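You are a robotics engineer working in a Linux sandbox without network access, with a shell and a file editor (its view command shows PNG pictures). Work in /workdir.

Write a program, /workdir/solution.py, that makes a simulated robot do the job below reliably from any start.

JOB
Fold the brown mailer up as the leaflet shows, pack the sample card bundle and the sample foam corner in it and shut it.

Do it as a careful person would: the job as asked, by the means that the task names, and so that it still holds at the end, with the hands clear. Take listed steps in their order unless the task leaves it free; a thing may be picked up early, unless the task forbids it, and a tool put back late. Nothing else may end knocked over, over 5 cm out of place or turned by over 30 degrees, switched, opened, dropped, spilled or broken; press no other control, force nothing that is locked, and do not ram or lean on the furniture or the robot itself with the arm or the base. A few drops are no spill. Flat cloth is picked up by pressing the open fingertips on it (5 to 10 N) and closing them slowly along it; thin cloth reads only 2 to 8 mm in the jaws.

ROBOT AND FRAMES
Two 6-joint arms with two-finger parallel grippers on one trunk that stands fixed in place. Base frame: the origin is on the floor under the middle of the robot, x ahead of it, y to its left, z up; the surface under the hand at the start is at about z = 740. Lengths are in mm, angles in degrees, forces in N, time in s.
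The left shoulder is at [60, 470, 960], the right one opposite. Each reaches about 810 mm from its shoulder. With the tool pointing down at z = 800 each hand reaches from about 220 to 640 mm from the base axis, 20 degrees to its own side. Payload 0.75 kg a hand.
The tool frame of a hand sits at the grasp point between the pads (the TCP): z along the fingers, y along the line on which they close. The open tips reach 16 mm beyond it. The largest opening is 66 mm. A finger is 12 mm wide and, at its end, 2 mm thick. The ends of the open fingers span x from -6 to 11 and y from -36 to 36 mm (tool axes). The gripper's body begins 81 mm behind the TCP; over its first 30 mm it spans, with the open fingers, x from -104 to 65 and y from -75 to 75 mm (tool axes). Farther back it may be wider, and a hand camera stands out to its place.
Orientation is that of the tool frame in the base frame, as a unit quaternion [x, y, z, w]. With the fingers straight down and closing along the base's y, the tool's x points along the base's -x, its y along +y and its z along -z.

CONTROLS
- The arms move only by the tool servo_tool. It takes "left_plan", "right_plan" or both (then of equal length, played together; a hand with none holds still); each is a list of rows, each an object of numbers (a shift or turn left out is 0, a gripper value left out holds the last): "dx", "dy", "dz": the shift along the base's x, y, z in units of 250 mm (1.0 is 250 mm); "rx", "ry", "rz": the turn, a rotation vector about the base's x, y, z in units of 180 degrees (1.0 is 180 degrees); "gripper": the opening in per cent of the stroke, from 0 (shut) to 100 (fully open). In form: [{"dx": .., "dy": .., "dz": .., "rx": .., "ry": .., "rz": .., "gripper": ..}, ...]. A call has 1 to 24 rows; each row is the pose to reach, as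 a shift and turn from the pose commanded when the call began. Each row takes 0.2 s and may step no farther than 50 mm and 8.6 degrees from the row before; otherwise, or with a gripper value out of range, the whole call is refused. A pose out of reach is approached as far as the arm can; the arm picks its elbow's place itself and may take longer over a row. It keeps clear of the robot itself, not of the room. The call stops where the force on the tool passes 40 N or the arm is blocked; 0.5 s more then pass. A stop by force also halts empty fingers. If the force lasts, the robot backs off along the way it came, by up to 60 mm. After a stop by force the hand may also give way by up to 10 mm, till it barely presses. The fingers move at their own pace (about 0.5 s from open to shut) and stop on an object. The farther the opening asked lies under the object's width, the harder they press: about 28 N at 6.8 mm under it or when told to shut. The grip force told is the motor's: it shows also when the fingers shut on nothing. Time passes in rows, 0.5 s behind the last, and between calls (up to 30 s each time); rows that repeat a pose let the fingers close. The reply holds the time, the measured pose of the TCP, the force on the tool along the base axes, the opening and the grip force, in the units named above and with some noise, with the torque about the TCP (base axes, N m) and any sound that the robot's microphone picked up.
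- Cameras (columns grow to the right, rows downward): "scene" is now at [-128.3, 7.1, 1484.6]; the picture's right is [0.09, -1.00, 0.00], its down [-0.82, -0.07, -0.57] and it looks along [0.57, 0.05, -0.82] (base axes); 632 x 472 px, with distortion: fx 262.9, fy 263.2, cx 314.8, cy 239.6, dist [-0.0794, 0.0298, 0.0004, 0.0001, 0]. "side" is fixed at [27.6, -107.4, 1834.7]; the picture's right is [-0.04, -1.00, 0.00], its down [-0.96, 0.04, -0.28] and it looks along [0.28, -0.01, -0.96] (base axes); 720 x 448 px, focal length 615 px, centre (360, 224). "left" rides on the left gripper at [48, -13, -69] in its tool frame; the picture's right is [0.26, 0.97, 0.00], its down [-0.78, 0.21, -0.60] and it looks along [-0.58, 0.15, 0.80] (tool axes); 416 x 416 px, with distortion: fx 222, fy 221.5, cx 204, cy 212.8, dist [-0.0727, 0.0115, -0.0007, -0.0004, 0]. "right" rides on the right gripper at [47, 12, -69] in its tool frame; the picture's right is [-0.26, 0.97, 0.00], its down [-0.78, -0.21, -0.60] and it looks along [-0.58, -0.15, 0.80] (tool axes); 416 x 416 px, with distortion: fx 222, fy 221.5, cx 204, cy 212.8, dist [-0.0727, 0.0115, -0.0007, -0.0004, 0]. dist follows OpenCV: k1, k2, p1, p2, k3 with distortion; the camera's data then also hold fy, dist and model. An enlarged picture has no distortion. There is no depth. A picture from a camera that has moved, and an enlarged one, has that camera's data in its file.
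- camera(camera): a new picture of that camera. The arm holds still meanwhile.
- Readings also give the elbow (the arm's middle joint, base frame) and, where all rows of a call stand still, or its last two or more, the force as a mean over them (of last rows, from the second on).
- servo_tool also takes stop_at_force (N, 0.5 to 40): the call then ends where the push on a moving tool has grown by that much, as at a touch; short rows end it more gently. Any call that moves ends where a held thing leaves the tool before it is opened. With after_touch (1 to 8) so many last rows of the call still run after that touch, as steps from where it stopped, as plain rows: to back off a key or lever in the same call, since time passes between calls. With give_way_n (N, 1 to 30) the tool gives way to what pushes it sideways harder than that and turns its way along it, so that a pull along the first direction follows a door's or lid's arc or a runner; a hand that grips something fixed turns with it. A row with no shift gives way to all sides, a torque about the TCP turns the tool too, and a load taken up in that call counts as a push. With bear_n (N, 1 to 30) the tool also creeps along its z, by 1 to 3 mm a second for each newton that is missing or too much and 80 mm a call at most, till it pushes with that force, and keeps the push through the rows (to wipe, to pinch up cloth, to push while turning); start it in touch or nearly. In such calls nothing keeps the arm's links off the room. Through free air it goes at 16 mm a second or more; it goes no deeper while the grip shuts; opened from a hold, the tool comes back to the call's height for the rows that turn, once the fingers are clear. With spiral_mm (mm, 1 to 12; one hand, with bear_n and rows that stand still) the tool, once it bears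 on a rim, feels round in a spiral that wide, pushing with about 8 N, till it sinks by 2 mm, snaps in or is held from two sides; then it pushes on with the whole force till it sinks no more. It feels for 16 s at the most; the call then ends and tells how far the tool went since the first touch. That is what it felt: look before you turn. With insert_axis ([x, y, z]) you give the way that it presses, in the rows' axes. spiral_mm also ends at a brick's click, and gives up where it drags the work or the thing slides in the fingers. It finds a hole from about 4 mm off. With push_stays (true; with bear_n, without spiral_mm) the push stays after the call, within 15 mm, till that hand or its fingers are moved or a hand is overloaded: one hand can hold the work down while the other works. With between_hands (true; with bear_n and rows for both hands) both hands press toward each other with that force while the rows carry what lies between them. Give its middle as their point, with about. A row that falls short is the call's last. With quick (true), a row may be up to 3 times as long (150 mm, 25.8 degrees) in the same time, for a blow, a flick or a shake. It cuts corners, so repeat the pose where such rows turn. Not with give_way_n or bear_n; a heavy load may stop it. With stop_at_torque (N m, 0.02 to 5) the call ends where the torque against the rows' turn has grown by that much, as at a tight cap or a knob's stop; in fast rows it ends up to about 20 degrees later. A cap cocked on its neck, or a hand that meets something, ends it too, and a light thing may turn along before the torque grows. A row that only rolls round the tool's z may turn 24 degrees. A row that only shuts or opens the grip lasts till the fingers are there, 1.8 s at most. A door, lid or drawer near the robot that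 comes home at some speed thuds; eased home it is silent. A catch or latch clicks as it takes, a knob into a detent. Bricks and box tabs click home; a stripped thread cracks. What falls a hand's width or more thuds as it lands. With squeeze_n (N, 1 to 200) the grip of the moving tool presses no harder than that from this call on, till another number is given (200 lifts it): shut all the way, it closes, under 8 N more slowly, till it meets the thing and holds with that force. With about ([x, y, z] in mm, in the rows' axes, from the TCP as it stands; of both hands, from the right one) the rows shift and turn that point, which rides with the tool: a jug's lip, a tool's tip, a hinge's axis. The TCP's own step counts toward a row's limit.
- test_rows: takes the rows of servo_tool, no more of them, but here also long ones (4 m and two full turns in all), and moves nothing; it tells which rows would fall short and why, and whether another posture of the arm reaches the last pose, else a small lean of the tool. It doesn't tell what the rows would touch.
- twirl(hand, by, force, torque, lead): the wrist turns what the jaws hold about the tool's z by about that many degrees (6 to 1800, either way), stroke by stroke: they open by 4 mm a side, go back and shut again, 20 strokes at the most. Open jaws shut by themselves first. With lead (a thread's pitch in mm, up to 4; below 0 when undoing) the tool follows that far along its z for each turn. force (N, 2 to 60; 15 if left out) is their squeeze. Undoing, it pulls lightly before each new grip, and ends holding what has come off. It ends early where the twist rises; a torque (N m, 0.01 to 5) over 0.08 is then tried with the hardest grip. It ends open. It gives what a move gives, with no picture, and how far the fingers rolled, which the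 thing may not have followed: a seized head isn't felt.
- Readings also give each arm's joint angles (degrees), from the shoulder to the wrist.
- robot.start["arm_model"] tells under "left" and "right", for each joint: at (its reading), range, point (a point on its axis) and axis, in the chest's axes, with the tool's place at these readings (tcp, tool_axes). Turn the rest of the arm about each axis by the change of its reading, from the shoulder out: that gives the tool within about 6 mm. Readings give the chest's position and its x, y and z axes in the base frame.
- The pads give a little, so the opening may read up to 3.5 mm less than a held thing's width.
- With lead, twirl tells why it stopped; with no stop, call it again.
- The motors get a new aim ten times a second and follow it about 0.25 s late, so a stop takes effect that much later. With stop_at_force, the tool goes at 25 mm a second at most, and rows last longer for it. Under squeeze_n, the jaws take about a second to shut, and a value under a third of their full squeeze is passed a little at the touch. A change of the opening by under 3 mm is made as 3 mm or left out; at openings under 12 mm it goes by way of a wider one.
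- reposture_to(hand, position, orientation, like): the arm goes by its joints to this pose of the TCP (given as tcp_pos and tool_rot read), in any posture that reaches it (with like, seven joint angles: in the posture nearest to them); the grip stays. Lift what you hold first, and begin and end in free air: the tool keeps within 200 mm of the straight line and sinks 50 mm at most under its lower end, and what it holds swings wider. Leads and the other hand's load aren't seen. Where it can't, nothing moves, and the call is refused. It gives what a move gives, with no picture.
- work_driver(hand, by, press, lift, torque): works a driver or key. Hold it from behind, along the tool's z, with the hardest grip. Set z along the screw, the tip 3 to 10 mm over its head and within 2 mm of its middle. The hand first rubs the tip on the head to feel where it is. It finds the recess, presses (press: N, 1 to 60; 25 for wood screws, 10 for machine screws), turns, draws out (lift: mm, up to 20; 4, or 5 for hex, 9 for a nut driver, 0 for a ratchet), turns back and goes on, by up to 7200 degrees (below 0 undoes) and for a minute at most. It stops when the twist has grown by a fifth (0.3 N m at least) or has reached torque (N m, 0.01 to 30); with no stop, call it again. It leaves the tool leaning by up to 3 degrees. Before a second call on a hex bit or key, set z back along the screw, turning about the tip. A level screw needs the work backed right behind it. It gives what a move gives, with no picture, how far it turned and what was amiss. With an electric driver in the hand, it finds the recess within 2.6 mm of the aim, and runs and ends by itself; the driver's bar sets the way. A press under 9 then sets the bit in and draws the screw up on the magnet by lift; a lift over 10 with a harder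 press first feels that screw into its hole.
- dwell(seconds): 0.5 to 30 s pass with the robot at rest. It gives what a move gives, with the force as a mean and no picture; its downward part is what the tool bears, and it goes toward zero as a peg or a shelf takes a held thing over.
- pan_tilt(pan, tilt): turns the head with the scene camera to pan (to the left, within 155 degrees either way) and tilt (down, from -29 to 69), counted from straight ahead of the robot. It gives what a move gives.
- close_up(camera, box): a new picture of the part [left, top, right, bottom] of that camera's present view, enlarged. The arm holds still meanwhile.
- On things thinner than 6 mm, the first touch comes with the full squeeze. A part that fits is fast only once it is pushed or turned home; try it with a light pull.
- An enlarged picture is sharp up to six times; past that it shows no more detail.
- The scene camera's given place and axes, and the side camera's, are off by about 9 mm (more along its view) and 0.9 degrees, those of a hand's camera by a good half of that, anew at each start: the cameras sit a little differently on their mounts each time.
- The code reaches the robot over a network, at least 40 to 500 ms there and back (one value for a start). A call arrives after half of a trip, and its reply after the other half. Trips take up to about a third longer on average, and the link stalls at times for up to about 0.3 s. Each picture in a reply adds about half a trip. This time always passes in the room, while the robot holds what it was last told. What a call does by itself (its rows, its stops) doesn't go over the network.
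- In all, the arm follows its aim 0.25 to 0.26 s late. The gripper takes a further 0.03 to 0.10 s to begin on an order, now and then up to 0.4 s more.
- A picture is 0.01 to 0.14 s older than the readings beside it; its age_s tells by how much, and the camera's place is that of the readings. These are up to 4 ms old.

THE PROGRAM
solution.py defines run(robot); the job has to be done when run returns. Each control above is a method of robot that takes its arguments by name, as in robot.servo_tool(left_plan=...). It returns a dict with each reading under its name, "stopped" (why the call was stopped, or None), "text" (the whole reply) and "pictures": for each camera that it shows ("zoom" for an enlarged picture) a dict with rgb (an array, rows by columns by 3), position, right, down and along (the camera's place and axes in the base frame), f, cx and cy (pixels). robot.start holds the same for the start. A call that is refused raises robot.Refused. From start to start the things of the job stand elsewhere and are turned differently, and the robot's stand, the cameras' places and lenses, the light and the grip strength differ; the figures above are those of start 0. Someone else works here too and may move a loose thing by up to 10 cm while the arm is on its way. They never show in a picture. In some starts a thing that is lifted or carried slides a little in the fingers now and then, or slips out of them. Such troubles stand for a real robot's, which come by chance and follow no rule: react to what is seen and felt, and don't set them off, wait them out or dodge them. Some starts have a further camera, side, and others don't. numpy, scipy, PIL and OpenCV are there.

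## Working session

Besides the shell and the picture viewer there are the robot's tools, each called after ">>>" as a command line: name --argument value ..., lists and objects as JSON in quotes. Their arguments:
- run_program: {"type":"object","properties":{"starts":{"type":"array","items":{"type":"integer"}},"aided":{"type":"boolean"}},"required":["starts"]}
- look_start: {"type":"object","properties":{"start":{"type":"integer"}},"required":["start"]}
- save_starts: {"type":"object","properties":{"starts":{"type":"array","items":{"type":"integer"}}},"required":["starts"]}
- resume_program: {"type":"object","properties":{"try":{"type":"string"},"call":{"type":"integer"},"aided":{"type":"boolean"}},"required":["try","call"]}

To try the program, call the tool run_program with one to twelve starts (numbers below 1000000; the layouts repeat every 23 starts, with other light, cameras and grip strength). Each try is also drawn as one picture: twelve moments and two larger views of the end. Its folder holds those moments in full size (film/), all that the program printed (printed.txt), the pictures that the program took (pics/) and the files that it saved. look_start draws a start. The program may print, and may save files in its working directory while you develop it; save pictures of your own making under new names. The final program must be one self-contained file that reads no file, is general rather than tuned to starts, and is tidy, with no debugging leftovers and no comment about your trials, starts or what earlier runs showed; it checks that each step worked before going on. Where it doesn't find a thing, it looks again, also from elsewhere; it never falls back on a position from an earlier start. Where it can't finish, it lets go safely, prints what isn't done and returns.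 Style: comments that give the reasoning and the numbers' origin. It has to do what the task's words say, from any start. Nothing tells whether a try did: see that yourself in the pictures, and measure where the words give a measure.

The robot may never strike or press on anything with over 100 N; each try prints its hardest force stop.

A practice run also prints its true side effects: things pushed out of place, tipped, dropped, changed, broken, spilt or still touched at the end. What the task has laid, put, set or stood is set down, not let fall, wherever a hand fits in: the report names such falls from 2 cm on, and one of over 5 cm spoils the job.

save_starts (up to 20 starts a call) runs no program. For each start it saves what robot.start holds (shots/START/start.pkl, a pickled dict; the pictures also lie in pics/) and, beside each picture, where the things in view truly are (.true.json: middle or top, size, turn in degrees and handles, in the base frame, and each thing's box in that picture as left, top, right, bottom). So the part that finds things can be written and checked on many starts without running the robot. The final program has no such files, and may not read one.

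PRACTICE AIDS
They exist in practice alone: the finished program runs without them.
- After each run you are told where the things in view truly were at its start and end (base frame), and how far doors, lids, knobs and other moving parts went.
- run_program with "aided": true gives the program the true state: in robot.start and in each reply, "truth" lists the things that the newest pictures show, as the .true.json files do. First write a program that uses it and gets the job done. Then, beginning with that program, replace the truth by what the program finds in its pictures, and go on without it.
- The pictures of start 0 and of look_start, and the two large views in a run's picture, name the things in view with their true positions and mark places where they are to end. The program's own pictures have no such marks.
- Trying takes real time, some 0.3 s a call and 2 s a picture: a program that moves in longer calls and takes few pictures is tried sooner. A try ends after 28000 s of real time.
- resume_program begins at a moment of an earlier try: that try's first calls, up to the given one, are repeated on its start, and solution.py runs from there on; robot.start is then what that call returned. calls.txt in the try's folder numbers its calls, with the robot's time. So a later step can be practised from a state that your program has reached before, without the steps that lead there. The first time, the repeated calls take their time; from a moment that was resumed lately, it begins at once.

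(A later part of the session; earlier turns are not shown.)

```bash
cd /workdir; cat src/g_hands.py src/h_fold.py
```

```text
# ---------------------------------------------------------------- simple moves
UP = np.array([0.0, 0.0, 1.0])


def finger(R, toward, opening):
    """The end of the finger that lies toward a direction, in the tool frame."""
    return TIP + [0, np.sign(R[:, 1] @ toward) * opening / 2, 0]


class Hands(Cell):
    """Moves that the steps of the job are made of; places are in the mailer's frame."""

    def way(self, point, R, opening=None, tip=TIP, push=(0, 0, 0)):
        R = self.mailer.axes @ R
        return Way(self.mailer.world(point) - R @ tip, R, opening, self.mailer.axes @ push)

    def where(self, hand, tip=TIP):
        p, R = self.arm[hand].pose()
        return self.mailer.local(p + R @ tip)

    def go(self, hand, *ways, **options):
        return self.move({hand: ways}, **options)

    def touch(self, hand, *ways, step=6, turn=4, **options):
        """A slow move in contact."""
        return self.move({hand: ways}, step=step, turn=turn, free=False, **options)

    def wait(self, seconds):
        self.take(self.robot.dwell(seconds=seconds))

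    def swing(self, **goals):
        """Takes hands through free air by their joints, never lower than the lower end of the way."""
        ways = {}
        for hand, goal in goals.items():
            arm = self.arm[hand]
            arm.trim = np.zeros(3)
            q = arm.posture(goal.p, goal.R)
            if q is None:
                raise Failed(f'the {hand} arm does not reach {np.round(goal.p + TABLE)}')
            count = 1 + int(np.abs(q - arm.wanted).max() / np.radians(4.5))
            poses = [arm.pose(between_q) for between_q in np.linspace(arm.wanted, q, count + 1)]
            floor = min(poses[0][0][2], goal.p[2])
            ways[hand] = [Way([*p[:2], max(p[2], floor)], R, goal.opening) for p, R in poses[1:]]
        return self.move(ways, step=48, turn=8.4)

    def shift(self, hand, by, opening=None, **options):
        """Ends any push and moves straight from where the hand is."""
        arm = self.arm[hand]
        p, R = arm.pose()
        arm.wanted, arm.trim = arm.q, np.zeros(3)
        return self.go(hand, Way(p + self.mailer.axes @ by, R, opening), **options)

    def rest(self, *hands):
        self.swing(**{hand: Way(REST[hand], DOWN) for hand in hands})
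        for hand in hands:
            if not self.arm[hand].synced:
                self.reposture(hand, REST[hand], DOWN)

    def settle(self, hand, way, within=0.8):
        """Goes to a pose in free air and trims the aim until the fingertips stand over it."""
        arm = self.arm[hand]
        for attempt in range(4):
            self.go(hand, way, free=attempt == 0)
            p, R = arm.pose()
            miss = (way.p + way.R @ TIP - p - R @ TIP) * [1, 1, 0]
            if np.abs(miss).max() < within:
                break
            arm.trim = arm.trim + miss

    def press(self, hand, way):
        """Comes down on a surface and bears on it."""
        return self.touch(hand, *[Way(way.p, way.R, way.opening)] * 2, way, step=4)

    def hold(self, hand, point, R, force=20):
        """Pins the mailer to the table with the shut fingertips."""
        point, back = np.array([*point, 6.0][:3]), -R[:, 2]
        self.swing(**{hand: self.way(point + 50 * back + 75 * UP, R, 0)})
        self.go(hand, self.way(point + 12 * UP, R))
        self.press(hand, self.way(point, R, push=-force * UP))

    def let_go(self, hand):
        self.shift(hand, 12 * UP, step=6, free=False)
        back = -self.mailer.axes.T @ self.arm[hand].pose()[1][:, 2]
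        self.shift(hand, 50 * back + 65 * UP)
# ---------------------------------------------------------------- folding
LEVEL = -1.8


class Folder(Hands):
    def drag_points(self, goal):
        """For each hand a flat spot of the blank that it reaches well, here and at the goal, far from the other."""
        spots = [(x * SIDE[hand], y) for hand in HANDS for x, y, crease in (
            (70, -15, None), (125, -15, f'{hand} outer'), (195, 0, f'{hand} inner'), (115, 85, 'back'), (60, 88, 'back'),
            (55, 170, 'back'), (60, -88, 'front')) if abs(self.mailer.folds.get(crease, 0)) < 5]

        def ease(hand, spot):
            places = [m.world([*spot, 0]) for m in (self.mailer, goal)]
            return min(min(p[0] - 265, 560 - np.linalg.norm((p - self.arm[hand].points[0])[:2]) + 60, 30) for p in places)

        def apart(a, b):
            return min((m.world([*a, 0]) - m.world([*b, 0]))[1] for m in (self.mailer, goal))

        return max(((a, b) for a in spots for b in spots if apart(a, b) > 140),
                   key=lambda ab: min(ease('left', ab[0]), ease('right', ab[1])) + 0.05 * min(apart(*ab), 260))

    def drag(self, goal):
        """Slides the mailer toward a place with a fingertip of each hand."""
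        turn = wrap(goal.yaw - self.mailer.yaw)
        part = min(1, 40 / max(abs(turn), 1))
        start, change = np.array([self.mailer.x, self.mailer.y, self.mailer.yaw]), np.array([goal.x - self.mailer.x, goal.y - self.mailer.y, turn]) * part
        stations = [Mailer(*(start + change * k)) for k in np.linspace(0, 1, 5)]
        spots = dict(zip(HANDS, self.drag_points(stations[-1])))
        upright = self.mailer.folds['back'] > 30
        R = {hand: aim([0.1, 0.45 * SIDE[hand], -1], [0, -SIDE[hand], 0] if upright else [-1, 0, 0]) for hand in HANDS}

        def at(hand, mailer, height, push=(0, 0, 0)):
            return Way(mailer.world([*spots[hand], height]) - R[hand] @ TIP, R[hand], 0, push)

        self.swing(**{hand: at(hand, stations[0], 110) for hand in HANDS})
        self.move({hand: [at(hand, stations[0], 16)] for hand in HANDS})
        for hand in HANDS:
            self.press(hand, at(hand, stations[0], 5, -13 * UP))
        ways = {}
        for hand in HANDS:
            along = at(hand, stations[-1], 0).p - at(hand, stations[0], 0).p
            along = along / max(np.linalg.norm(along), 15)
            ways[hand] = [at(hand, m, 5, 3 * along - 13 * UP) for m in stations[1:]]
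        longest = max(np.linalg.norm(ways[hand][-1].p - at(hand, stations[0], 5).p) for hand in HANDS)
        fine = np.linspace(0, 1, 2 + int(longest / 9))[1:]
        self.move({hand: [at(hand, Mailer(*(start + change * k)), 5, ways[hand][0].push) for k in fine] for hand in HANDS}, free=False)
        for hand in HANDS:
            self.shift(hand, 15 * UP, step=6, free=False)
        self.move({hand: [at(hand, stations[-1], 110)] for hand in HANDS})
        self.rest(*HANDS)
        self.mailer = Mailer(*(start + change), self.mailer.folds)

    def grip_at(self, crease, outward, camera):
        """Poses with one fingertip at a crease and the hand tilted away from the other finger."""
        crease, outward = np.array([*crease, 4.0]), np.array([*outward, 0.0])

        def grip(tilt, opening, width=None, inset=0, lift=0, force=0):
            R = rot(np.cross(outward, UP), tilt) @ aim(-UP, camera)
            return self.way(crease - inset * outward + lift * UP, R, opening, finger(R, -outward, width or opening), -force * UP)

        return grip

    def first_lift(self, hand, grip, inset, width, tilt=54, level=-2.3, force=17):
        self.swing(**{hand: grip(level, OPEN, inset=inset, lift=110)})
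        self.settle(hand, grip(level, OPEN, inset=inset, lift=12))
        self.press(hand, grip(level, OPEN, inset=inset, force=force))
        self.touch(hand, *[grip(level, w, inset=i, force=force) for w, i in zip(np.linspace(OPEN, width, 4)[1:], np.linspace(inset, -1, 4)[1:])])
        self.note('bitten %.0f T%s' % (self.reply[hand + '_grip_force'], self.reply[hand + '_wrist_torque']))
        if self.touch(hand, grip(tilt, width, inset=-1, force=force), turn=4):
            self.note('tilted %.0f' % self.reply[hand + '_grip_force'])
            self.touch(hand, grip(tilt / 2, width, inset=-1, force=force), turn=5)
        self.touch(hand, grip(tilt / 2, OPEN, inset=1, force=12))
        self.touch(hand, grip(tilt / 2, OPEN, inset=1, lift=5))
        self.go(hand, grip(tilt / 2, OPEN, lift=110))

    def side_way(self, hand, u, z, lean, opening, outer=False, Y=-12, push=(0, 0, 0), lift=0):
        """A pose for a side wall: the inner (or outer) fingertip u mm out from the middle, the hand leaning outward."""
        s = SIDE[hand]
        R = aim([-s * np.tan(np.radians(lean)), 0.08, -1], [0, 1, 0])
        return self.way([s * u, Y, z], R, opening, finger(R, [s if outer else -s, 0, 0], opening), push)

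    def raise_side(self, hand):
        def at(radius, angle, opening=OPEN):
            return self.side_way(hand, HALF_X + radius * np.cos(np.radians(angle)), radius * np.sin(np.radians(angle)), 44, opening, True, Y=0)

        self.swing(**{hand: at(175, 31, 40)})
        self.go(hand, at(145, 8, 40))
        self.touch(hand, at(138, 2, 40), at(79, 3, 40), step=9)
        self.note('under')
        for part in ((at(70, 15, 40), at(58, 28, 46)), (at(52, 45, 60),), (at(52, 62), at(54, 76))):
            self.touch(hand, *part, step=6)
            self.note('raised')
        self.touch(hand, at(60, 50), at(110, 28), step=14)
        self.go(hand, at(175, 36), at(205, 46))

    def roll_side(self, hand):
        s = SIDE[hand]

        def at(u, z, lean, opening, force=0):
            R = aim([-s * np.tan(np.radians(lean)), 0.22, -1], [0, 1, 0])
            return self.way([s * u, 10, z], R, opening, finger(R, [-s, 0, 0], opening), -force * UP)

        self.swing(**{hand: at(200, 170, 1, OPEN)})
        self.go(hand, at(200, 76, 1, OPEN))
        for part in (((160, 85, 3, 66), (107, 92, 7, 66), (90, 88, 10, 66), (74, 81, 10, 66), (63, 72, 10, 66), (60, 60, 10, 66), (60, 58, 10, 44)),
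                     ((61, 51, 8, 39), (66, 46, 5, 33), (74, 45, 2, 24), (80, 46, 0, 17), (86, 47, 0, 6, 2), (89, 47, 0, 0, 5), (89, 47, 0, 0, 5), (89, 47, 0, 0, 5))):
            self.touch(hand, *[at(*p) for p in part], step=5, turn=3)
            self.note('roll %d' % part[-1][0])

    def seat_side(self, hand):
        """While one hand squeezes the double wall, the other presses its ridge down until the tabs click."""
        s, other = SIDE[hand], OTHER[hand]
        for _ in range(6):
            if self.arm[hand].width > 9:
                self.wait(1)
        middle = self.where(hand)
        lean, turn = np.radians([70, 35])
        fingers = [s * np.sin(lean) * np.cos(turn), np.sin(lean) * np.sin(turn), -np.cos(lean)]
        R = rot(fingers, 12 * s) @ aim(fingers, -UP)

        def at(back, lift, force=0):
            return self.way([middle[0] + 7 * s, middle[1] - 48, 75 + lift] - back * R[:, 2], R, 0, push=-force * UP)

        self.reposture(other, at(120, 30).p, at(120, 30).R, -1)
        self.go(other, at(50, 10), at(0, 9), step=20)
        self.note('over')
        clicks = self.clicks
        self.press(other, at(0, 0, 8))
        self.touch(other, at(0, -1, 26))
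        p, grip = self.arm[hand].pose(self.arm[hand].wanted)
        self.touch(hand, *[Way(p, grip, 0, -7 * UP)] * 3, squeeze_n=9)
        self.foot(hand, 'eased')
        self.touch(hand, *[Way(p, grip, 20)] * 3, squeeze_n=200)
        for force in (26, 31):
            if self.clicks > clicks:
                break
            self.touch(other, at(0, -3, force))
            self.foot(hand, 'pressed %d' % force)
        self.shift(other, 7 * UP, step=6, free=False)
        self.go(other, at(50, 6), at(120, 30))
        self.reposture(other, REST[other], DOWN)

    def lift_back(self):
        grip = self.grip_at((-108, 53), (0, 1), [-1, 0, 0])
        hand, level, force, width = 'left', -2.8, 18, 51
        self.swing(left=grip(level, OPEN, lift=60))
        self.settle(hand, grip(level, OPEN, lift=12))
        self.press(hand, grip(level, OPEN, force=force))
        self.touch(hand, *[grip(level, width, force=force)] * 2, steady=True)
        self.touch(hand, grip(54, width, force=force), turn=6, step=10)
        self.touch(hand, grip(27, width, force=force), turn=5)
        self.touch(hand, grip(27, 62, inset=-3, force=12), grip(27, 62, inset=-3, lift=8))
        self.go(hand, grip(27, 62, inset=20, lift=110))

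    def fold_back(self):
        def at(angle, radius, back, X=-56, force=0):
            a = np.radians(angle)
            return self.way([X, HALF_Y + radius * np.cos(a), 1.5 + radius * np.sin(a)], aim(-np.array(back), -UP), 0,
                            push=force * np.array([0, -np.sin(a), np.cos(a)]))

        low, flat, steep = (-0.75, 0.38, 0.55), (-0.85, 0.45, 0.28), (-0.65, 0.55, 0.52)
        self.swing(left=at(29, 220, low, -150))
        self.go('left', at(8, 190, low, -115))
        self.touch('left', at(8.3, 177, low, -66), step=10)
        self.touch('left', at(20, 172, flat), at(35, 168, flat), at(52, 150, flat, force=1), at(62, 110, flat, force=1),
                   at(70, 68, flat, -50, 2), step=12)
        self.touch('left', at(85, 55, flat, -48, 3), at(100, 52, (-0.75, 0.5, 0.42), -46, 4), at(114, 50, steep, -45, 6), at(128, 50, steep, -45, 10))
        self.note('over')
        self.touch('left', at(110, 51, steep, -45), at(85, 55, steep), at(52, 60, steep), step=12)
        self.go('left', at(45, 150, steep, -200))

    def raise_front(self, hand):
        grip = self.grip_at((SIDE[hand] * 48, -HALF_Y), (0, -1), [SIDE[hand], 0, 0])
        self.swing(**{hand: grip(LEVEL, OPEN, inset=3, lift=110)})
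        self.settle(hand, grip(LEVEL, OPEN, inset=3, lift=35))
        self.press(hand, grip(LEVEL, OPEN, inset=3, force=10))
        self.touch(hand, *[grip(LEVEL, w, inset=3, force=10) for w in (58, 50, 40, 30, 20, 12)])
        self.note('shut %.0f' % self.reply[hand + '_grip_force'])
        self.touch(hand, grip(15, 12, inset=3, force=10))
        self.touch(hand, grip(0, 60, inset=6, lift=8), step=10)
        self.go(hand, grip(0, 60, inset=6, lift=100))

    def overfold_front(self, hand):
        s = SIDE[hand]
        R = aim([-0.1 * s, 0.28, -1], [s, 0, 0])

        def at(angle, radius=50, force=0):
            a = np.radians(angle)
            return self.way([35 * s, -HALF_Y - radius * np.cos(a), 1.5 + radius * np.sin(a)], R, 0, push=force * np.array([0, np.sin(a), np.cos(a)]))

        self.swing(**{hand: at(60, 140)})
        self.go(hand, at(38, 95), at(15, 78))
        self.touch(hand, at(20, 58), at(40, 42, 1), at(70, 42, 1), at(100, 47, 3), at(130, force=5), step=8)
        self.note('130')
        self.touch(hand, at(143, force=13), at(154, force=24), step=3)
        self.note('152')
        self.touch(hand, at(140), at(110), at(80), at(60), step=14)
        self.go(hand, at(70, 140))

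    def fold_front_ear(self, hand):
        """Sweeps the ear round with the inner face of one finger, low down, until it lies against the wall."""
        s = SIDE[hand]

        def at(angle, radius=40, z=10, opening=34):
            a, roll = np.radians([angle, np.clip(angle, -30, 90)])
            ahead = np.array([-s * np.sin(roll), np.cos(roll), 0])
            lean = np.interp(angle, [45, 95, 150], [-0.14, 0, 0.42])
            R = aim([0, -lean, -1], [s * np.cos(roll), np.sin(roll), 0])
            return self.way([s * (90 + radius * np.cos(a)), radius * np.sin(a) - HALF_Y, z], R, opening, finger(R, -ahead, opening))

        self.swing(**{hand: at(-62, 42, 110, 50)})
        self.go(hand, at(-62, 42, 14, 50), step=20)
        self.touch(hand, *[at(a) for a in (-30, 0, 30, 60)], step=7, turn=7)
        self.note('60')
        self.touch(hand, *[at(a) for a in (90, 115, 140)], step=7, turn=7)
        self.note('140')
        self.touch(hand, at(160, 42), at(182, 42))
        self.note('174')
        self.touch(hand, at(145), at(115), at(90), at(65), step=12, turn=8)
        self.go(hand, at(65, 40, 110))

    def fold_back_ear(self, hand):
        s = SIDE[hand]

        def at(angle, radius=42, up=18, lift=0):
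            lean = np.interp(angle, [90, 160], [0, 1])
            R = aim([-s * (0.8 - 0.45 * lean), 0.12 * lean, -1], [s, 0, 0])
            return self.way(self.mailer.but({f'{hand} back ear': angle}).on(f'{hand} back ear', s * (90 + radius), HALF_Y + up) + lift * UP, R, 0)

        def point(X, Y, z):
            return self.way([s * X, Y, z], aim([-s * 0.8, 0, -1], [s, 0, 0]), 0)

        self.swing(**{hand: point(230, 92, 110)})
        self.go(hand, point(175, 92, 14))
        self.touch(hand, point(134, 90, 10), step=10)
        self.touch(hand, *[at(a, 44, 12) for a in (0, 25, 50)])
        self.note('50')
        self.touch(hand, *[at(a) for a in (75, 100, 125)])
        self.note('125')
        self.touch(hand, at(150))
        self.note('150')
        self.touch(hand, at(115), at(90), at(60, 50), step=12, turn=8)
        self.go(hand, at(45, 75, lift=85))

    def clamp_ear(self, hand):
        """Grips a back ear and presses it down on the base: that stands the back wall upright and pins the mailer."""
        s, ear = SIDE[hand], f'{hand} back ear'
        now = self.mailer.folds['back']

        def at(wall, opening, lift=0, force=0):
            point = self.mailer.but({'back': wall, ear: 90}).on(ear, s * 123, HALF_Y + 22)
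            R = aim([0, np.interp(wall, [55, 90], [0.05, 0.27]), -1], [0, 1, 0])
            return self.way(point + lift * UP, R, opening, push=-force * UP)

        self.swing(**{hand: at(now, 50, 90)})
        self.go(hand, at(now, 50), step=20)
        self.touch(hand, at(now, 0), at(now, 0), at(now, 0), steady=True)
        self.note('gripped')
        self.touch(hand, *[at(wall, 0, force=force) for wall, force in zip(np.linspace(now, 92, 4)[1:], (3, 6, 14))])
        self.note('clamped')

    def hold_wall(self, hand, u, Y, force):
        """Bears on the top strip of a finished side wall, u mm out from the middle."""
        s = SIDE[hand]
        self.hold(hand, (s * u, Y, 67), aim([-1.1 * s, 0.25, -1], [0, -1, 0]), force)

    def fold_wing(self, hand):
        """One finger sweeps the wing round while the other stays behind the lid; then they pinch the two flat."""
        s = SIDE[hand]
        R = aim([-s, 0, -1], [s, 0, 0])

        def at(angle, radius, opening, z=108):
            a = np.radians(angle)
            return self.way([s * (82 + radius * np.cos(a)), HALF_Y - radius * np.sin(a), z], R, opening, finger(R, [0, -1, 0], opening))

        self.swing(**{hand: at(-10, 130, 0, 200)})
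        self.go(hand, at(-20, 75, 0, 125), at(-25, 48, 0))
        self.touch(hand, at(0, 44, 0), at(30, 46, 28), at(60, 46, 52), step=9)
        self.note('60')
        self.touch(hand, at(85, 44, 60), at(110, 42, 58), at(132, 42, 50), step=9)
        self.note('132')
        self.touch(hand, at(155, 40, 26), at(175, 40, 0), at(175, 40, 0), at(175, 40, 0), step=9)
        self.note('pinched')
        self.touch(hand, at(150, 42, 32), at(120, 50, 60), at(85, 56, 66), step=14)
        self.go(hand, at(30, 110, 66, 170))
```

>>> resume_program --try "076_start12" --call 329 --aided true

```text
start 12: the program ran to its end; ended at 888 s after 95 calls; force stops 0; side effects: none; picture: runs/077_start12/film.png
truly, at the start (base frame, mm): brown mailer middle [387.0, 130.0, 741.0], turned -88.0 degrees; sample card bundle middle [391.0, 453.0, 748.0], turned 55.0 degrees; brown mailer inside top [391.0, 130.0, 743.0], turned -88.0 degrees; sample foam corner middle [531.0, -172.0, 748.0], turned 33.0 degrees; brown mailer right wall top middle [391.0, -30.0, 741.0], turned to 0.0 degrees (shut 90.0, open 0.0); brown mailer right inner wall middle [392.0, -64.0, 741.0], turned to 0.0 degrees (shut 90.0, open 0.0); brown mailer right outer wall middle [391.0, 5.0, 741.0], turned to -0.0 degrees (shut 90.0, open 0.0); brown mailer right front ear middle [304.0, 13.0, 741.0], turned to -0.0 degrees (shut 90.0, open 0.0); brown mailer right back ear middle [477.0, 18.0, 741.0], turned to 0.0 degrees (shut 90.0, open 0.0); brown mailer front wall middle [300.0, 128.0, 741.0], turned to 0.0 degrees (shut 90.0, open 0.0); brown mailer back wall middle [475.0, 132.0, 741.0], turned to -0.0 degrees (shut 90.0, open 0.0); brown mailer left wall top middle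 [383.0, 290.0, 741.0], turned to 0.0 degrees (shut 90.0, open 0.0); brown mailer left outer wall middle [384.0, 255.0, 741.0], turned to -0.0 degrees (shut 90.0, open 0.0); brown mailer left inner wall middle [382.0, 324.0, 741.0], turned to 0.0 degrees (shut 90.0, open 0.0); brown mailer left front ear middle [298.0, 243.0, 741.0], turned to -0.0 degrees (shut 90.0, open 0.0); brown mailer right lid wing middle [565.0, 30.0, 741.0], turned to 0.0 degrees (shut 90.0, open 0.0)
truly, at the end (base frame, mm): brown mailer middle [359.0, 23.0, 742.0], turned -90.0 degrees; sample card bundle middle [391.0, 453.0, 748.0], turned 55.0 degrees; brown mailer inside top [363.0, 23.0, 743.0], turned -90.0 degrees; sample foam corner middle [531.0, -172.0, 748.0], turned 33.0 degrees; brown mailer left lid wing middle [393.0, 104.0, 860.0], turned to 93.5 degrees (shut 90.0, open 0.0); brown mailer left wall top middle [359.0, 114.0, 804.0], turned to 93.9 degrees (shut 90.0, open 0.0); brown mailer left front ear middle [327.0, 113.0, 772.0], turned to 89.5 degrees (shut 90.0, open 0.0); brown mailer left outer wall middle [359.0, 117.0, 773.0], turned to 89.6 degrees (shut 90.0, open 0.0); brown mailer right lid wing middle [408.0, -80.0, 860.0], turned to 22.9 degrees (shut 90.0, open 0.0); brown mailer left inner wall middle [359.0, 110.0, 773.0], turned to 85.5 degrees (shut 90.0, open 0.0); brown mailer left back ear middle [391.0, 114.0, 772.0], turned to 89.5 degrees (shut 90.0, open 0.0); brown mailer right wall top middle [359.0, -67.0, 804.0], turned to 94.9 degrees (shut 90.0, open 0.0); brown mailer right front ear middle [328.0, -67.0, 772.0], turned to 89.5 degrees (shut 90.0, open 0.0); brown mailer right outer wall middle [359.0, -70.0, 773.0], turned to 89.6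 degrees (shut 90.0, open 0.0); brown mailer right inner wall middle [359.0, -64.0, 773.0], turned to 85.4 degrees (shut 90.0, open 0.0); brown mailer right back ear middle [391.0, -67.0, 772.0], turned to 89.5 degrees (shut 90.0, open 0.0)
truly, parts that move: brown mailer right wall top turns from 90 (shut) to 0 (open) degrees: 0 at the start, 0 to 95.1 on the way, 94.9 at the end; brown mailer right inner wall turns from 90 (shut) to 0 (open) degrees: 0 at the start, 0 to 130.3 on the way, 85.4 at the end; brown mailer right outer wall turns from 90 (shut) to 0 (open) degrees: -0 at the start, -0 to 90.5 on the way, 89.6 at the end; brown mailer right front ear turns from 90 (shut) to 0 (open) degrees: -0 at the start, -0 to 90.2 on the way, 89.5 at the end; brown mailer right back ear turns from 90 (shut) to 0 (open) degrees: 0 at the start, 0 to 90.3 on the way, 89.5 at the end; brown mailer front wall turns from 90 (shut) to 0 (open) degrees: 0 at the start, 0 to 89.5 on the way, 89.5 at the end; brown mailer back wall turns from 90 (shut) to 0 (open) degrees: -0 at the start, -0 to 91.4 on the way, 89.2 at the end; brown mailer left wall top turns from 90 (shut) to 0 (open) degrees: 0 at the start, 0 to 95 on the way, 93.9 at the end
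  home l[-384,-39,194] w0.0 F[0,0,0] r[83,-7,66] w0.0 F[-4,5,24] g26 | 89.6 93.2 87.2 foot u86.8 z-1.0 b90 f89 [395,28,-80,1]
  free l[-89,10,45] w9.2 F[1,2,6] r[128,-49,117] w0.0 F[-2,2,0] g32 | 90.5 48.8 126.4 foot u82.6 z3.9 b89 f89 [392,26,-80,0]
HEARD 365 click, click
  eased l[-91,10,42] w9.0 F[3,3,5] r[-97,-39,72] w0.0 F[0,-1,32] g10 | 89.9 81.7 98.7 foot u86.9 z0.3 b89 f89 [393,27,-79,0]
look | lbe=90 lfe=90 li=97 lo=90 lt=82 rfe=90 ri=86 ro=90 rt=94 [393.0, 27.0, -79.0, 0] fit 399 24 -77.8 n106 0.32
  home l[-85,-10,63] w0.0 F[3,2,25] r[394,-189,193] w0.0 F[0,1,0] g26 | 89.6 95.0 85.4 foot u86.9 z-1.2 b89 f89 [393,27,-79,1]
look | lbe=90 lfe=90 li=85 lo=90 lt=95 lid=-2 rfe=90 ro=90 rt=94 [391.0, 31.0, -79.0, 0] fit 398 28 -77.9 n123 0.37
CK latched 383
  60 l[-87,-11,65] w0 F[-1,2,26] r[115,48,109] w52 F[3,0,1] | front=89 lbe=90 lfe=90 li=85 lo=90 lt=95 rbe=90 ri=86 ro=90 rt=94 rw=34 [389,31,-80,1]
  132 l[-88,-11,64] w0 F[-5,-1,29] r[80,68,106] w50 F[8,-1,0] | front=89 lbe=90 lfe=90 li=86 lo=90 lt=95 lid=10 rbe=90 ro=90 rt=94 rw=31 [389,31,-80,2]
  pinched l[-88,-11,64] w0 F[1,2,25] r[49,58,108] w0 F[2,-2,1] | back=91 lbe=90 lfe=90 li=85 lo=90 lt=95 lid=8 rbe=90 rt=94 rw=23 [389,31,-80,1]
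  rest l[-86,-16,64] w0 F[2,0,22] | back=91 front=90 lbe=90 lfe=90 li=85 lo=90 lt=95 lid=3 ri=86 rt=94 [367,24,-92,1]
look | lbe=90 lfe=90 li=85 lo=90 lt=95 rbe=90 rfe=90 ri=86 ro=90 rt=94 rw=23 [366.0, 27.0, -92.0, 0] fit 364 27 -92.8 n85 0.27
  60 l[-112,50,108] w52 F[-5,-1,1] r[90,-20,65] w0 F[0,1,25] | front=90 lbe=90 li=85 lo=90 lt=94 lw=38 rbe=90 rfe=90 ri=85 ro=90 rt=95 rw=23 [359,29,-89,3]
  132 l[-58,50,105] w50 F[-3,-2,-1] r[89,-20,65] w0 F[0,1,25] | lbe=90 li=85 lo=90 lt=94 lw=139 rbe=90 rfe=90 ri=85 ro=90 rt=95 rw=23 [358,29,-88,3]
  pinched l[-49,56,104] w6 F[-5,-3,2] r[90,-21,65] w0 F[1,0,27] | back=89 lbe=90 li=85 lt=94 lw=172 rbe=90 rfe=90 ri=85 ro=90 rt=95 rw=23 [362,27,-90,3]
look | lbe=90 lfe=90 li=86 lo=90 lt=94 lw=94 rbe=90 rfe=90 ri=85 ro=90 rt=95 rw=23 [359.0, 23.0, -90.0, 0] fit 363 20 -88.6 n136 0.40
CK wings 424
```

```bash
cd /workdir; cat src/c_vision.py src/e_find.py src/f_cell.py
```

```text
# ---------------------------------------------------------------- pictures
class View:
    """A picture with its camera, and maps of how brown and how bright it is and of where the robot is."""

    def __init__(self, picture):
        self.data = picture
        self.position = picture['position'] - TABLE
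        self.axes = Rotation.from_matrix(np.c_[picture['right'], picture['down'], picture['along']]).as_matrix()
        self.rgb = cv2.GaussianBlur(picture['rgb'].astype(np.float32), (0, 0), 0.7)
        self.size = np.array(self.rgb.shape[1::-1])
        self.bright = self.rgb.sum(2)
        self.brown = (self.rgb[..., 0] - self.rgb[..., 2]) / (self.bright + 60)
        # The robot is black or dark grey; the opening spares the board's thin dark edges.
        dark = (self.bright < 130) | ((self.bright < 260) & (np.ptp(self.rgb, axis=2) < 0.04 * self.bright + 3))
        kernel = np.ones((5, 5), np.uint8)
        self.robot = cv2.dilate(cv2.morphologyEx(dark.astype(np.uint8), cv2.MORPH_OPEN, kernel), kernel).astype(np.float32)

    def moved(self, change):
        """The same picture with its camera shifted by change[:3] and turned by change[3:]."""
        return self.at(self.position + change[:3], spin(change[3:]) @ self.axes)

    def at(self, position, axes):
        view = object.__new__(View)
        view.__dict__.update(self.__dict__, position=position, axes=axes)
        return view

    def project(self, points):
        d = (np.asarray(points, float) - self.position) @ self.axes
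        depth = np.maximum(d[..., 2], 0.4 * np.linalg.norm(d, axis=-1))     # keeps what is behind out of the picture
        x, y = d[..., 0] / depth, d[..., 1] / depth
        if 'dist' in self.data:
            k1, k2, p1, p2, k3 = self.data['dist']
            r2 = x * x + y * y
            gain = 1 + r2 * (k1 + r2 * (k2 + r2 * k3))
            x, y = (x * gain + 2 * p1 * x * y + p2 * (r2 + 2 * x * x),
                    y * gain + 2 * p2 * x * y + p1 * (r2 + 2 * y * y))
        f = self.data['f']
        return np.stack([self.data['cx'] + f * x, self.data['cy'] + self.data.get('fy', f) * y], -1)

    def inside(self, pixels):
        return ((pixels > 2) & (pixels < self.size - 3)).all(-1)


def sample(image, pixels):
    pixels = pixels.astype(np.float32)
    return cv2.remap(image, pixels[..., 0], pixels[..., 1], cv2.INTER_LINEAR, borderMode=cv2.BORDER_REPLICATE)


def make_edges(spacing=4.0):
    """Points along all panel edges: panel number, place in the flat blank, outward direction, is it a cut edge."""
    rows = []
    for number, panel in enumerate(PANELS.values()):
        corners = panel['outline']
        sense = np.sign(cv2.contourArea(corners.astype(np.float32), True))
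        for i, (a, b) in enumerate(zip(corners, np.roll(corners, -1, 0))):
            along, count = unit(b - a), max(1, int(np.linalg.norm(b - a) / spacing))
            for part in (np.arange(count) + 0.5) / count:
                rows.append([number, *(a + part * (b - a)), BOARD / 2, sense * along[1], -sense * along[0], 0, i in panel['cut']])
    rows = np.array(rows, float)
    return rows[:, 0].astype(int), rows[:, 1:4], rows[:, 4:7], rows[:, 7] > 0


EDGE_PANEL, EDGE_PLACE, EDGE_OUTWARD, EDGE_CUT = make_edges()


def edge_points(mailer, eye):
    """The edge points in the room, on the face of the board that is turned to the eye, and their directions."""
    placed = list(mailer.placed().values())
    R = np.array([p[0] for p in placed])[EDGE_PANEL]
    points = np.einsum('nij,nj->ni', R, EDGE_PLACE) + np.array([p[1] for p in placed])[EDGE_PANEL]
    normal = R[:, :, 2] * np.sign(((eye - points) * R[:, :, 2]).sum(1))[:, None]
    return points + normal * BOARD / 2, np.einsum('nij,nj->ni', R, EDGE_OUTWARD), normal


def first_hit(mailer, eye, points):
    """For the rays from the eye through the points: the first panel met (or -1), and how far beyond the point."""
    rays = points - eye
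    nearest, panel_hit = np.full(len(points), np.inf), np.full(len(points), -1)
    for number, (name, (R, t)) in enumerate(mailer.placed().items()):
        origin, d = (eye - t) @ R, rays @ R
        reach = (BOARD / 2 - origin[2]) / np.where(np.abs(d[:, 2]) < 1e-9, 1e-9, d[:, 2])
        x, y = (origin[:2] + reach[:, None] * d[:, :2]).T[..., None]
        a = PANELS[name]['outline']
        b = np.roll(a, -1, 0)
        crossing = ((a[:, 1] > y) != (b[:, 1] > y)) & (x < a[:, 0] + (y - a[:, 1]) * (b[:, 0] - a[:, 0]) / (b[:, 1] - a[:, 1] + 1e-9))
        hit = (crossing.sum(1) % 2 == 1) & (reach > 0) & (reach < nearest)
        nearest[hit], panel_hit[hit] = reach[hit], number
    return panel_hit, (nearest - 1) * np.linalg.norm(rays, axis=1)


def seen_edges(view, mailer):
    """The edge points that the view should show: numbers, pixels, outward picture directions, is it the outline."""
    points, outward, normal = edge_points(mailer, view.position)
    pixels = view.project(points)
    along = view.project(points + np.cross(normal, outward)) - pixels
    across = np.c_[along[:, 1], -along[:, 0]] / (np.linalg.norm(along, axis=1, keepdims=True) + 1e-9)
    across *= np.sign(((view.project(points + outward) - pixels) * across).sum(1))[:, None]
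    ray = points - view.position
    ray /= np.linalg.norm(ray, axis=1, keepdims=True)
    aside = across @ view.axes[:, :2].T
    front, depth = first_hit(mailer, view.position, points - 2 * outward)
    visible = view.inside(pixels) & ((front == EDGE_PANEL) | (depth > -3)) & (np.abs((ray * normal).sum(1)) > 0.06)
    behind = first_hit(mailer, view.position, points + 5 * aside)[0]
    chosen = np.flatnonzero(visible & (np.linalg.norm(along, axis=1) > 0.05))
    return chosen, pixels[chosen], across[chosen], behind[chosen] < 0


def find_outline(view, pixels, across, reach):
    """Looks across the expected outline, up to reach pixels, for the step from brown to not brown."""
    steps = np.arange(-reach - 1.5, reach + 1.6, 0.5)
    line = pixels[:, None] + across[:, None] * steps[:, None]
    brown = sample(view.brown, line)
    free = (sample(view.robot, line) < 0.1) & view.inside(line)
    fall, steps = (brown[:, :-6] - brown[:, 6:]) * free[:, 3:-3], steps[3:-3]
    best = (np.minimum(fall, 0.25) * (1 - 0.3 * np.abs(steps) / reach) + 0.1 * fall).argmax(1).clip(2, len(steps) - 3)
    near = np.take_along_axis(fall, best[:, None] + np.arange(-2, 3), 1)
    weight = near.clip(0) ** 4 + 1e-12
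    offset = steps[best] + 0.5 * weight @ np.arange(-2, 3) / weight.sum(1)
    found = (near[:, 2] > 0.07) & (near[:, 0] > 0) & (near[:, 4] > 0)
    return pixels + across * offset[:, None], found, free[:, len(steps) // 2 + 3]


def fit_outline(scene, spread, reaches):
    """Fits parameters so that the model's outline lies on the pictured one.

    scene(parameters) gives the view and the mailer; spread is how far each parameter may be expected to be from
    zero. Returns the parameters, their information matrix, the number of outline points that agree, and their share.
    """
    spread = np.asarray(spread, float)
    x, prior = np.zeros(len(spread)), np.diag(spread ** -2)
    for reach in reaches:
        view, mailer = scene(x)
        chosen, pixels, across, outline = seen_edges(view, mailer)
        if outline.sum() < 10:
            return x, prior, 0, 0.0
        target, found, free = find_outline(view, pixels[outline], across[outline], reach)
        chosen, target, across = chosen[outline][found], target[found], across[outline][found]

        def misses(parameters):
            v, m = scene(parameters)
            return ((v.project(edge_points(m, v.position)[0][chosen]) - target) * across).sum(1)

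        miss = misses(x)
        slope = np.stack([(misses(x + d) - miss) / d.sum() for d in np.diag(spread / 100)], 1)
        step = np.zeros(len(x))
        for k in range(5):
            # Cauchy weights with a shrinking scale: stray matches count less and less.
            scale = max(reach / (2 + 2 * k), 0.6)
            weight = 0.25 / (scale ** 2 + (miss + slope @ step) ** 2)
            information = slope.T @ (slope * weight[:, None]) + prior
            step = -np.linalg.solve(information, slope.T @ (weight * miss) + prior @ x)
        x = x + step
    agree = int((np.abs(miss + slope @ step) < 1.5).sum())
    return x, information, agree, agree / max(free.sum(), agree, 1)


# ---------------------------------------------------------------- finding things
def table_map(view, image, xs, ys, height=0.0):
    """An image of the view laid out on a level plane: rows follow xs, columns follow ys."""
    grid = np.stack([*np.meshgrid(xs, ys, indexing='ij'), np.full((len(xs), len(ys)), height)], -1)
    pixels = view.project(grid)
    return sample(image, pixels) * (view.inside(pixels) if image.ndim == 2 else view.inside(pixels)[..., None])


def search_blank(view):
    """Coarse place of the flat blank: its shape is slid and turned over a map of brown (+1) and table (-1)."""
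    cell, half = 4.0, 76
    xs, ys = np.arange(-200, 1000, cell), np.arange(-750, 750, cell)
    evidence = np.clip((view.brown - 0.02) / 0.05, -1, 1) * (1 - view.robot)
    evidence = table_map(view, evidence.astype(np.float32), xs, ys)
    evidence[(xs < 200) | (xs > 720)] = 0            # the robot's deck hides the near part; the wall is beyond
    best = (-np.inf, None)
    for yaw in range(-180, 180, 4):
        shape = np.zeros((2 * half + 1, 2 * half + 1), np.float32)
        for panel in PANELS.values():
            corners = panel['outline'] @ yawed(yaw)[:2, :2].T / cell + half
            cv2.fillPoly(shape, [np.round(corners[:, ::-1]).astype(np.int32)], 1.0)
        _, score, _, (column, row) = cv2.minMaxLoc(cv2.matchTemplate(evidence, shape, cv2.TM_CCORR))
        if score > best[0]:
            best = (score, Mailer(xs[row + half], ys[column + half], yaw))
    return best[1]


def finger_corner(side, width):
    """The corner of a finger end that stands out farthest in the hand's picture, in the tool frame."""
    return np.array([6.5, side * (width / 2 + 0.9), 17.3])


def find_finger_corner(view, guess, side):
    """The outermost point of the black finger near the expected pixel."""
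    (x, y), half = np.round(guess).astype(int), 36
    patch = cv2.resize(view.bright[y - half:y + half, x - half:x + half], None, fx=4, fy=4)
    dark = (patch < 0.45 * np.percentile(patch, [5, 75]).sum()).astype(np.uint8)
    count, labels, stats, _ = cv2.connectedComponentsWithStats(dark)
    if count < 2:
        return guess
    rows, columns = np.nonzero(labels == 1 + stats[1:, cv2.CC_STAT_AREA].argmax())
    i = (-rows - side * 0.5 * columns).argmax()
    return (np.array([columns[i], rows[i]]) + 0.5) / 4 - 0.5 + [x - half, y - half]


# ---------------------------------------------------------------- the work cell
DOWN = aim([0, 0, -1], [-1, 0, 0])
REST = {'left': np.array([300.0, 400, 210]), 'right': np.array([300.0, -400, 210])}
# Hand poses for calibrating: lean of the fingers forward and inward, turn about the vertical, distance of the camera.
# None leans straight away from the shoulder, where the wrist would be singular.
SURVEY = ((0.0, 0.0, -20, 290), (0.5, -0.2, -50, 230), (0.3, -0.3, -100, 250), (0.0, 0.0, -90, 210), (-0.25, 0.3, -70, 280),
          (-0.3, 0.6, 10, 270), (-0.4, 0.6, 60, 230), (0.1, 0.2, 100, 260), (0.0, 0.2, 40, 220), (0.2, 0.1, -10, 240))


class Cell(Arms):
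    """The arms together with the cameras and what is known of the mailer."""

    def __init__(self, robot):
        super().__init__(robot)
        self.overview = View(robot.start['pictures']['scene'])
        self.scene_error = np.zeros(6)
        self.mailer = None

    def picture(self, camera):
        return View(self.robot.camera(camera=camera)['pictures'][camera])

    def close_up(self, points):
        """An enlarged scene picture that holds the given points."""
        pixels = self.overview.moved(self.scene_error).project(points)
        size = self.overview.size
        half = np.minimum(size / 2, size * max(((np.ptp(pixels, axis=0) / 2 + 8) / size).max(), 1 / 12))
        middle = np.clip((pixels.min(0) + pixels.max(0)) / 2, half, size - half)
        box = [int(v) for v in (*(middle - half), *(middle + half))]
        return View(self.robot.close_up(camera='scene', box=box)['pictures']['zoom']).moved(self.scene_error)

    def mailer_view(self, mailer):
        return self.close_up(edge_points(mailer, self.overview.position)[0])

    def fit_mailer(self, view, guess, folds=None, slack=10.0):
        """Fits the place, and the creases in folds (name: expected error in degrees), to a view."""
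        folds = folds or {}

        def changed(x):
            return Mailer(guess.x + x[0], guess.y + x[1], guess.yaw + x[2],
                          guess.folds | {name: guess.folds[name] + d for name, d in zip(folds, x[3:])})

        scale = view.data['f'] / np.linalg.norm(view.position - guess.world([0, 0, 0]))     # pixels per mm
        reaches = [max(4, round(slack * scale * k)) for k in (2, 2, 1.2, 0.7)] + [4, 4]
        x, _, count, share = fit_outline(lambda x: (view, changed(x)), [slack, slack, slack / 3, *folds.values()], reaches)
        return changed(x), count, share

    def find_blank(self):
        guess = search_blank(self.picture('scene').moved(self.scene_error))
        view = self.mailer_view(guess)
        blank = self.fit_mailer(view, guess)[0]
        _, _, count, share = self.fit_camera(view, blank)
        return (blank, view) if count > 120 and share > 0.6 else (None, None)

    @staticmethod
    def fit_camera(view, blank):
        return fit_outline(lambda x: (view.moved(x), blank), [12] * 3 + [0.02] * 3, (30, 30, 20, 12, 8, 5, 4))

    def survey_poses(self, hand, blank):
        """Hand poses from which the hand's camera looks at the blank."""
        s = -SIDE[hand]
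        for forward, inward, yaw, distance in SURVEY:
            R = aim([forward, -s * inward, -1], yawed(s * yaw) @ [-1, 0, 0])
            target = np.array([min(blank.x + 40, 390), blank.y + s * 50, 0])
            p = target - R @ (distance * unit([-0.58, 0.15 * s, 0.8]) + [48, -13 * s, -69])
            # Stay above the deck's edge, short of the leaflet and within easy reach.
            yield np.array([np.clip(p[0], 250, 370), s * np.clip(s * p[1], -20, 400), max(p[2], 115)]), R

    def survey(self, hand, blank):
        """Pictures of the blank from many postures; each gives the true pose of the camera relative to the blank."""
        arm, fixes, corners = self.arm[hand], [], []
        for p, R in self.survey_poses(hand, blank):
            if arm.solve(p, R, arm.wanted) is None:
                continue
            self.move({hand: [Way(p, R, OPEN)]}, step=48, turn=8)
            view = self.picture(hand)
            p, R = arm.pose()
            mount = view.at((view.position - p) @ R, R.T @ view.axes)
            corners.append([find_finger_corner(view, mount.project(finger_corner(side, arm.width)), side) for side in (-1, 1)])
            x, information, count, share = fit_outline(lambda x: (view.moved(x), blank), [20] * 3 + [0.06] * 3,
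                                                       (35, 35, 30, 20, 12, 8, 5, 4))
            if count > 60 and share > 0.6:
                # Play in the joints adds about 0.5 mm and 0.1 degrees to the fit's own uncertainty.
                doubt = np.linalg.inv(information) + np.diag([0.5] * 3 + [0.002] * 3) ** 2
                fixes.append((arm.q, view.moved(x), np.linalg.cholesky(np.linalg.inv(doubt)).T))
        self.move({hand: [Way(REST[hand], DOWN, OPEN)]}, step=48, turn=8)
        return fixes, mount, np.median(corners, 0), arm.width

    def calibrate(self):
        """Finds the errors of both arms and of the scene camera, with the flat blank as the gauge."""
        blank, view = self.find_blank()
        if blank is None:
            return False
        for arm in self.arm.values():
            arm.errors = np.zeros(18)
        surveys = {hand: self.survey(hand, blank) for hand in HANDS}
        again = self.find_blank()[0]
        if (again is None or np.hypot(again.x - blank.x, again.y - blank.y) > 2 or abs(wrap(again.yaw - blank.yaw)) > 1
                or min(len(s[0]) for s in surveys.values()) < 5):
            return False
        # Expected sizes: joint zeros, the arm's foot, the camera's mount; then the blank's place and the table's height.
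        sizes = np.r_[np.radians([1, 1, 1, 2.5, 2.5, 2.5]), [4] * 3, np.radians([0.3] * 3), [4] * 3, np.radians([0.35] * 3)]
        sizes = np.r_[sizes, sizes, 20, 20, 10, 0.03]

        def misses(x):
            out, pivot, Q = [x / sizes], blank.world([0, 0, 0]), spin([0, 0, x[39]])
            for hand, errors in zip(HANDS, (x[:18], x[18:36])):
                fixes, mount, corners, width = surveys[hand]
                mount = mount.moved(errors[12:])
                out.append((mount.project([finger_corner(side, width) for side in (-1, 1)]) - corners).ravel() / 0.8)
                for q, seen, weight in fixes:
                    p, R = self.arm[hand].pose(q, errors)
                    position = pivot + x[36:39] + Q @ (seen.position - pivot)
                    out.append(weight @ np.r_[p + R @ mount.position - position, turn_between(Q @ seen.axes, R @ mount.axes)])
            return np.concatenate(out)

        x = least_squares(misses, np.zeros(40), x_scale=sizes, loss='soft_l1', f_scale=2).x
        for hand, errors in zip(HANDS, (x[:18], x[18:36])):
            errors[8] -= x[38]
            self.arm[hand].errors, self.arm[hand].mount = errors, surveys[hand][1].moved(errors[12:])
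        self.mailer = Mailer(blank.x + x[36], blank.y + x[37], blank.yaw + np.degrees(x[39]))
        change = self.fit_camera(view, self.mailer)[0]
        self.scene_error = np.r_[self.scene_error[:3] + change[:3],
                                 turn_between(np.eye(3), spin(change[3:]) @ spin(self.scene_error[3:]))]
        return True

    def prepare(self):
        for hand in HANDS:
            self.reposture(hand, REST[hand], DOWN)
        if not any(self.calibrate() for _ in range(3)):
            raise Failed('the flat mailer was not found')
```

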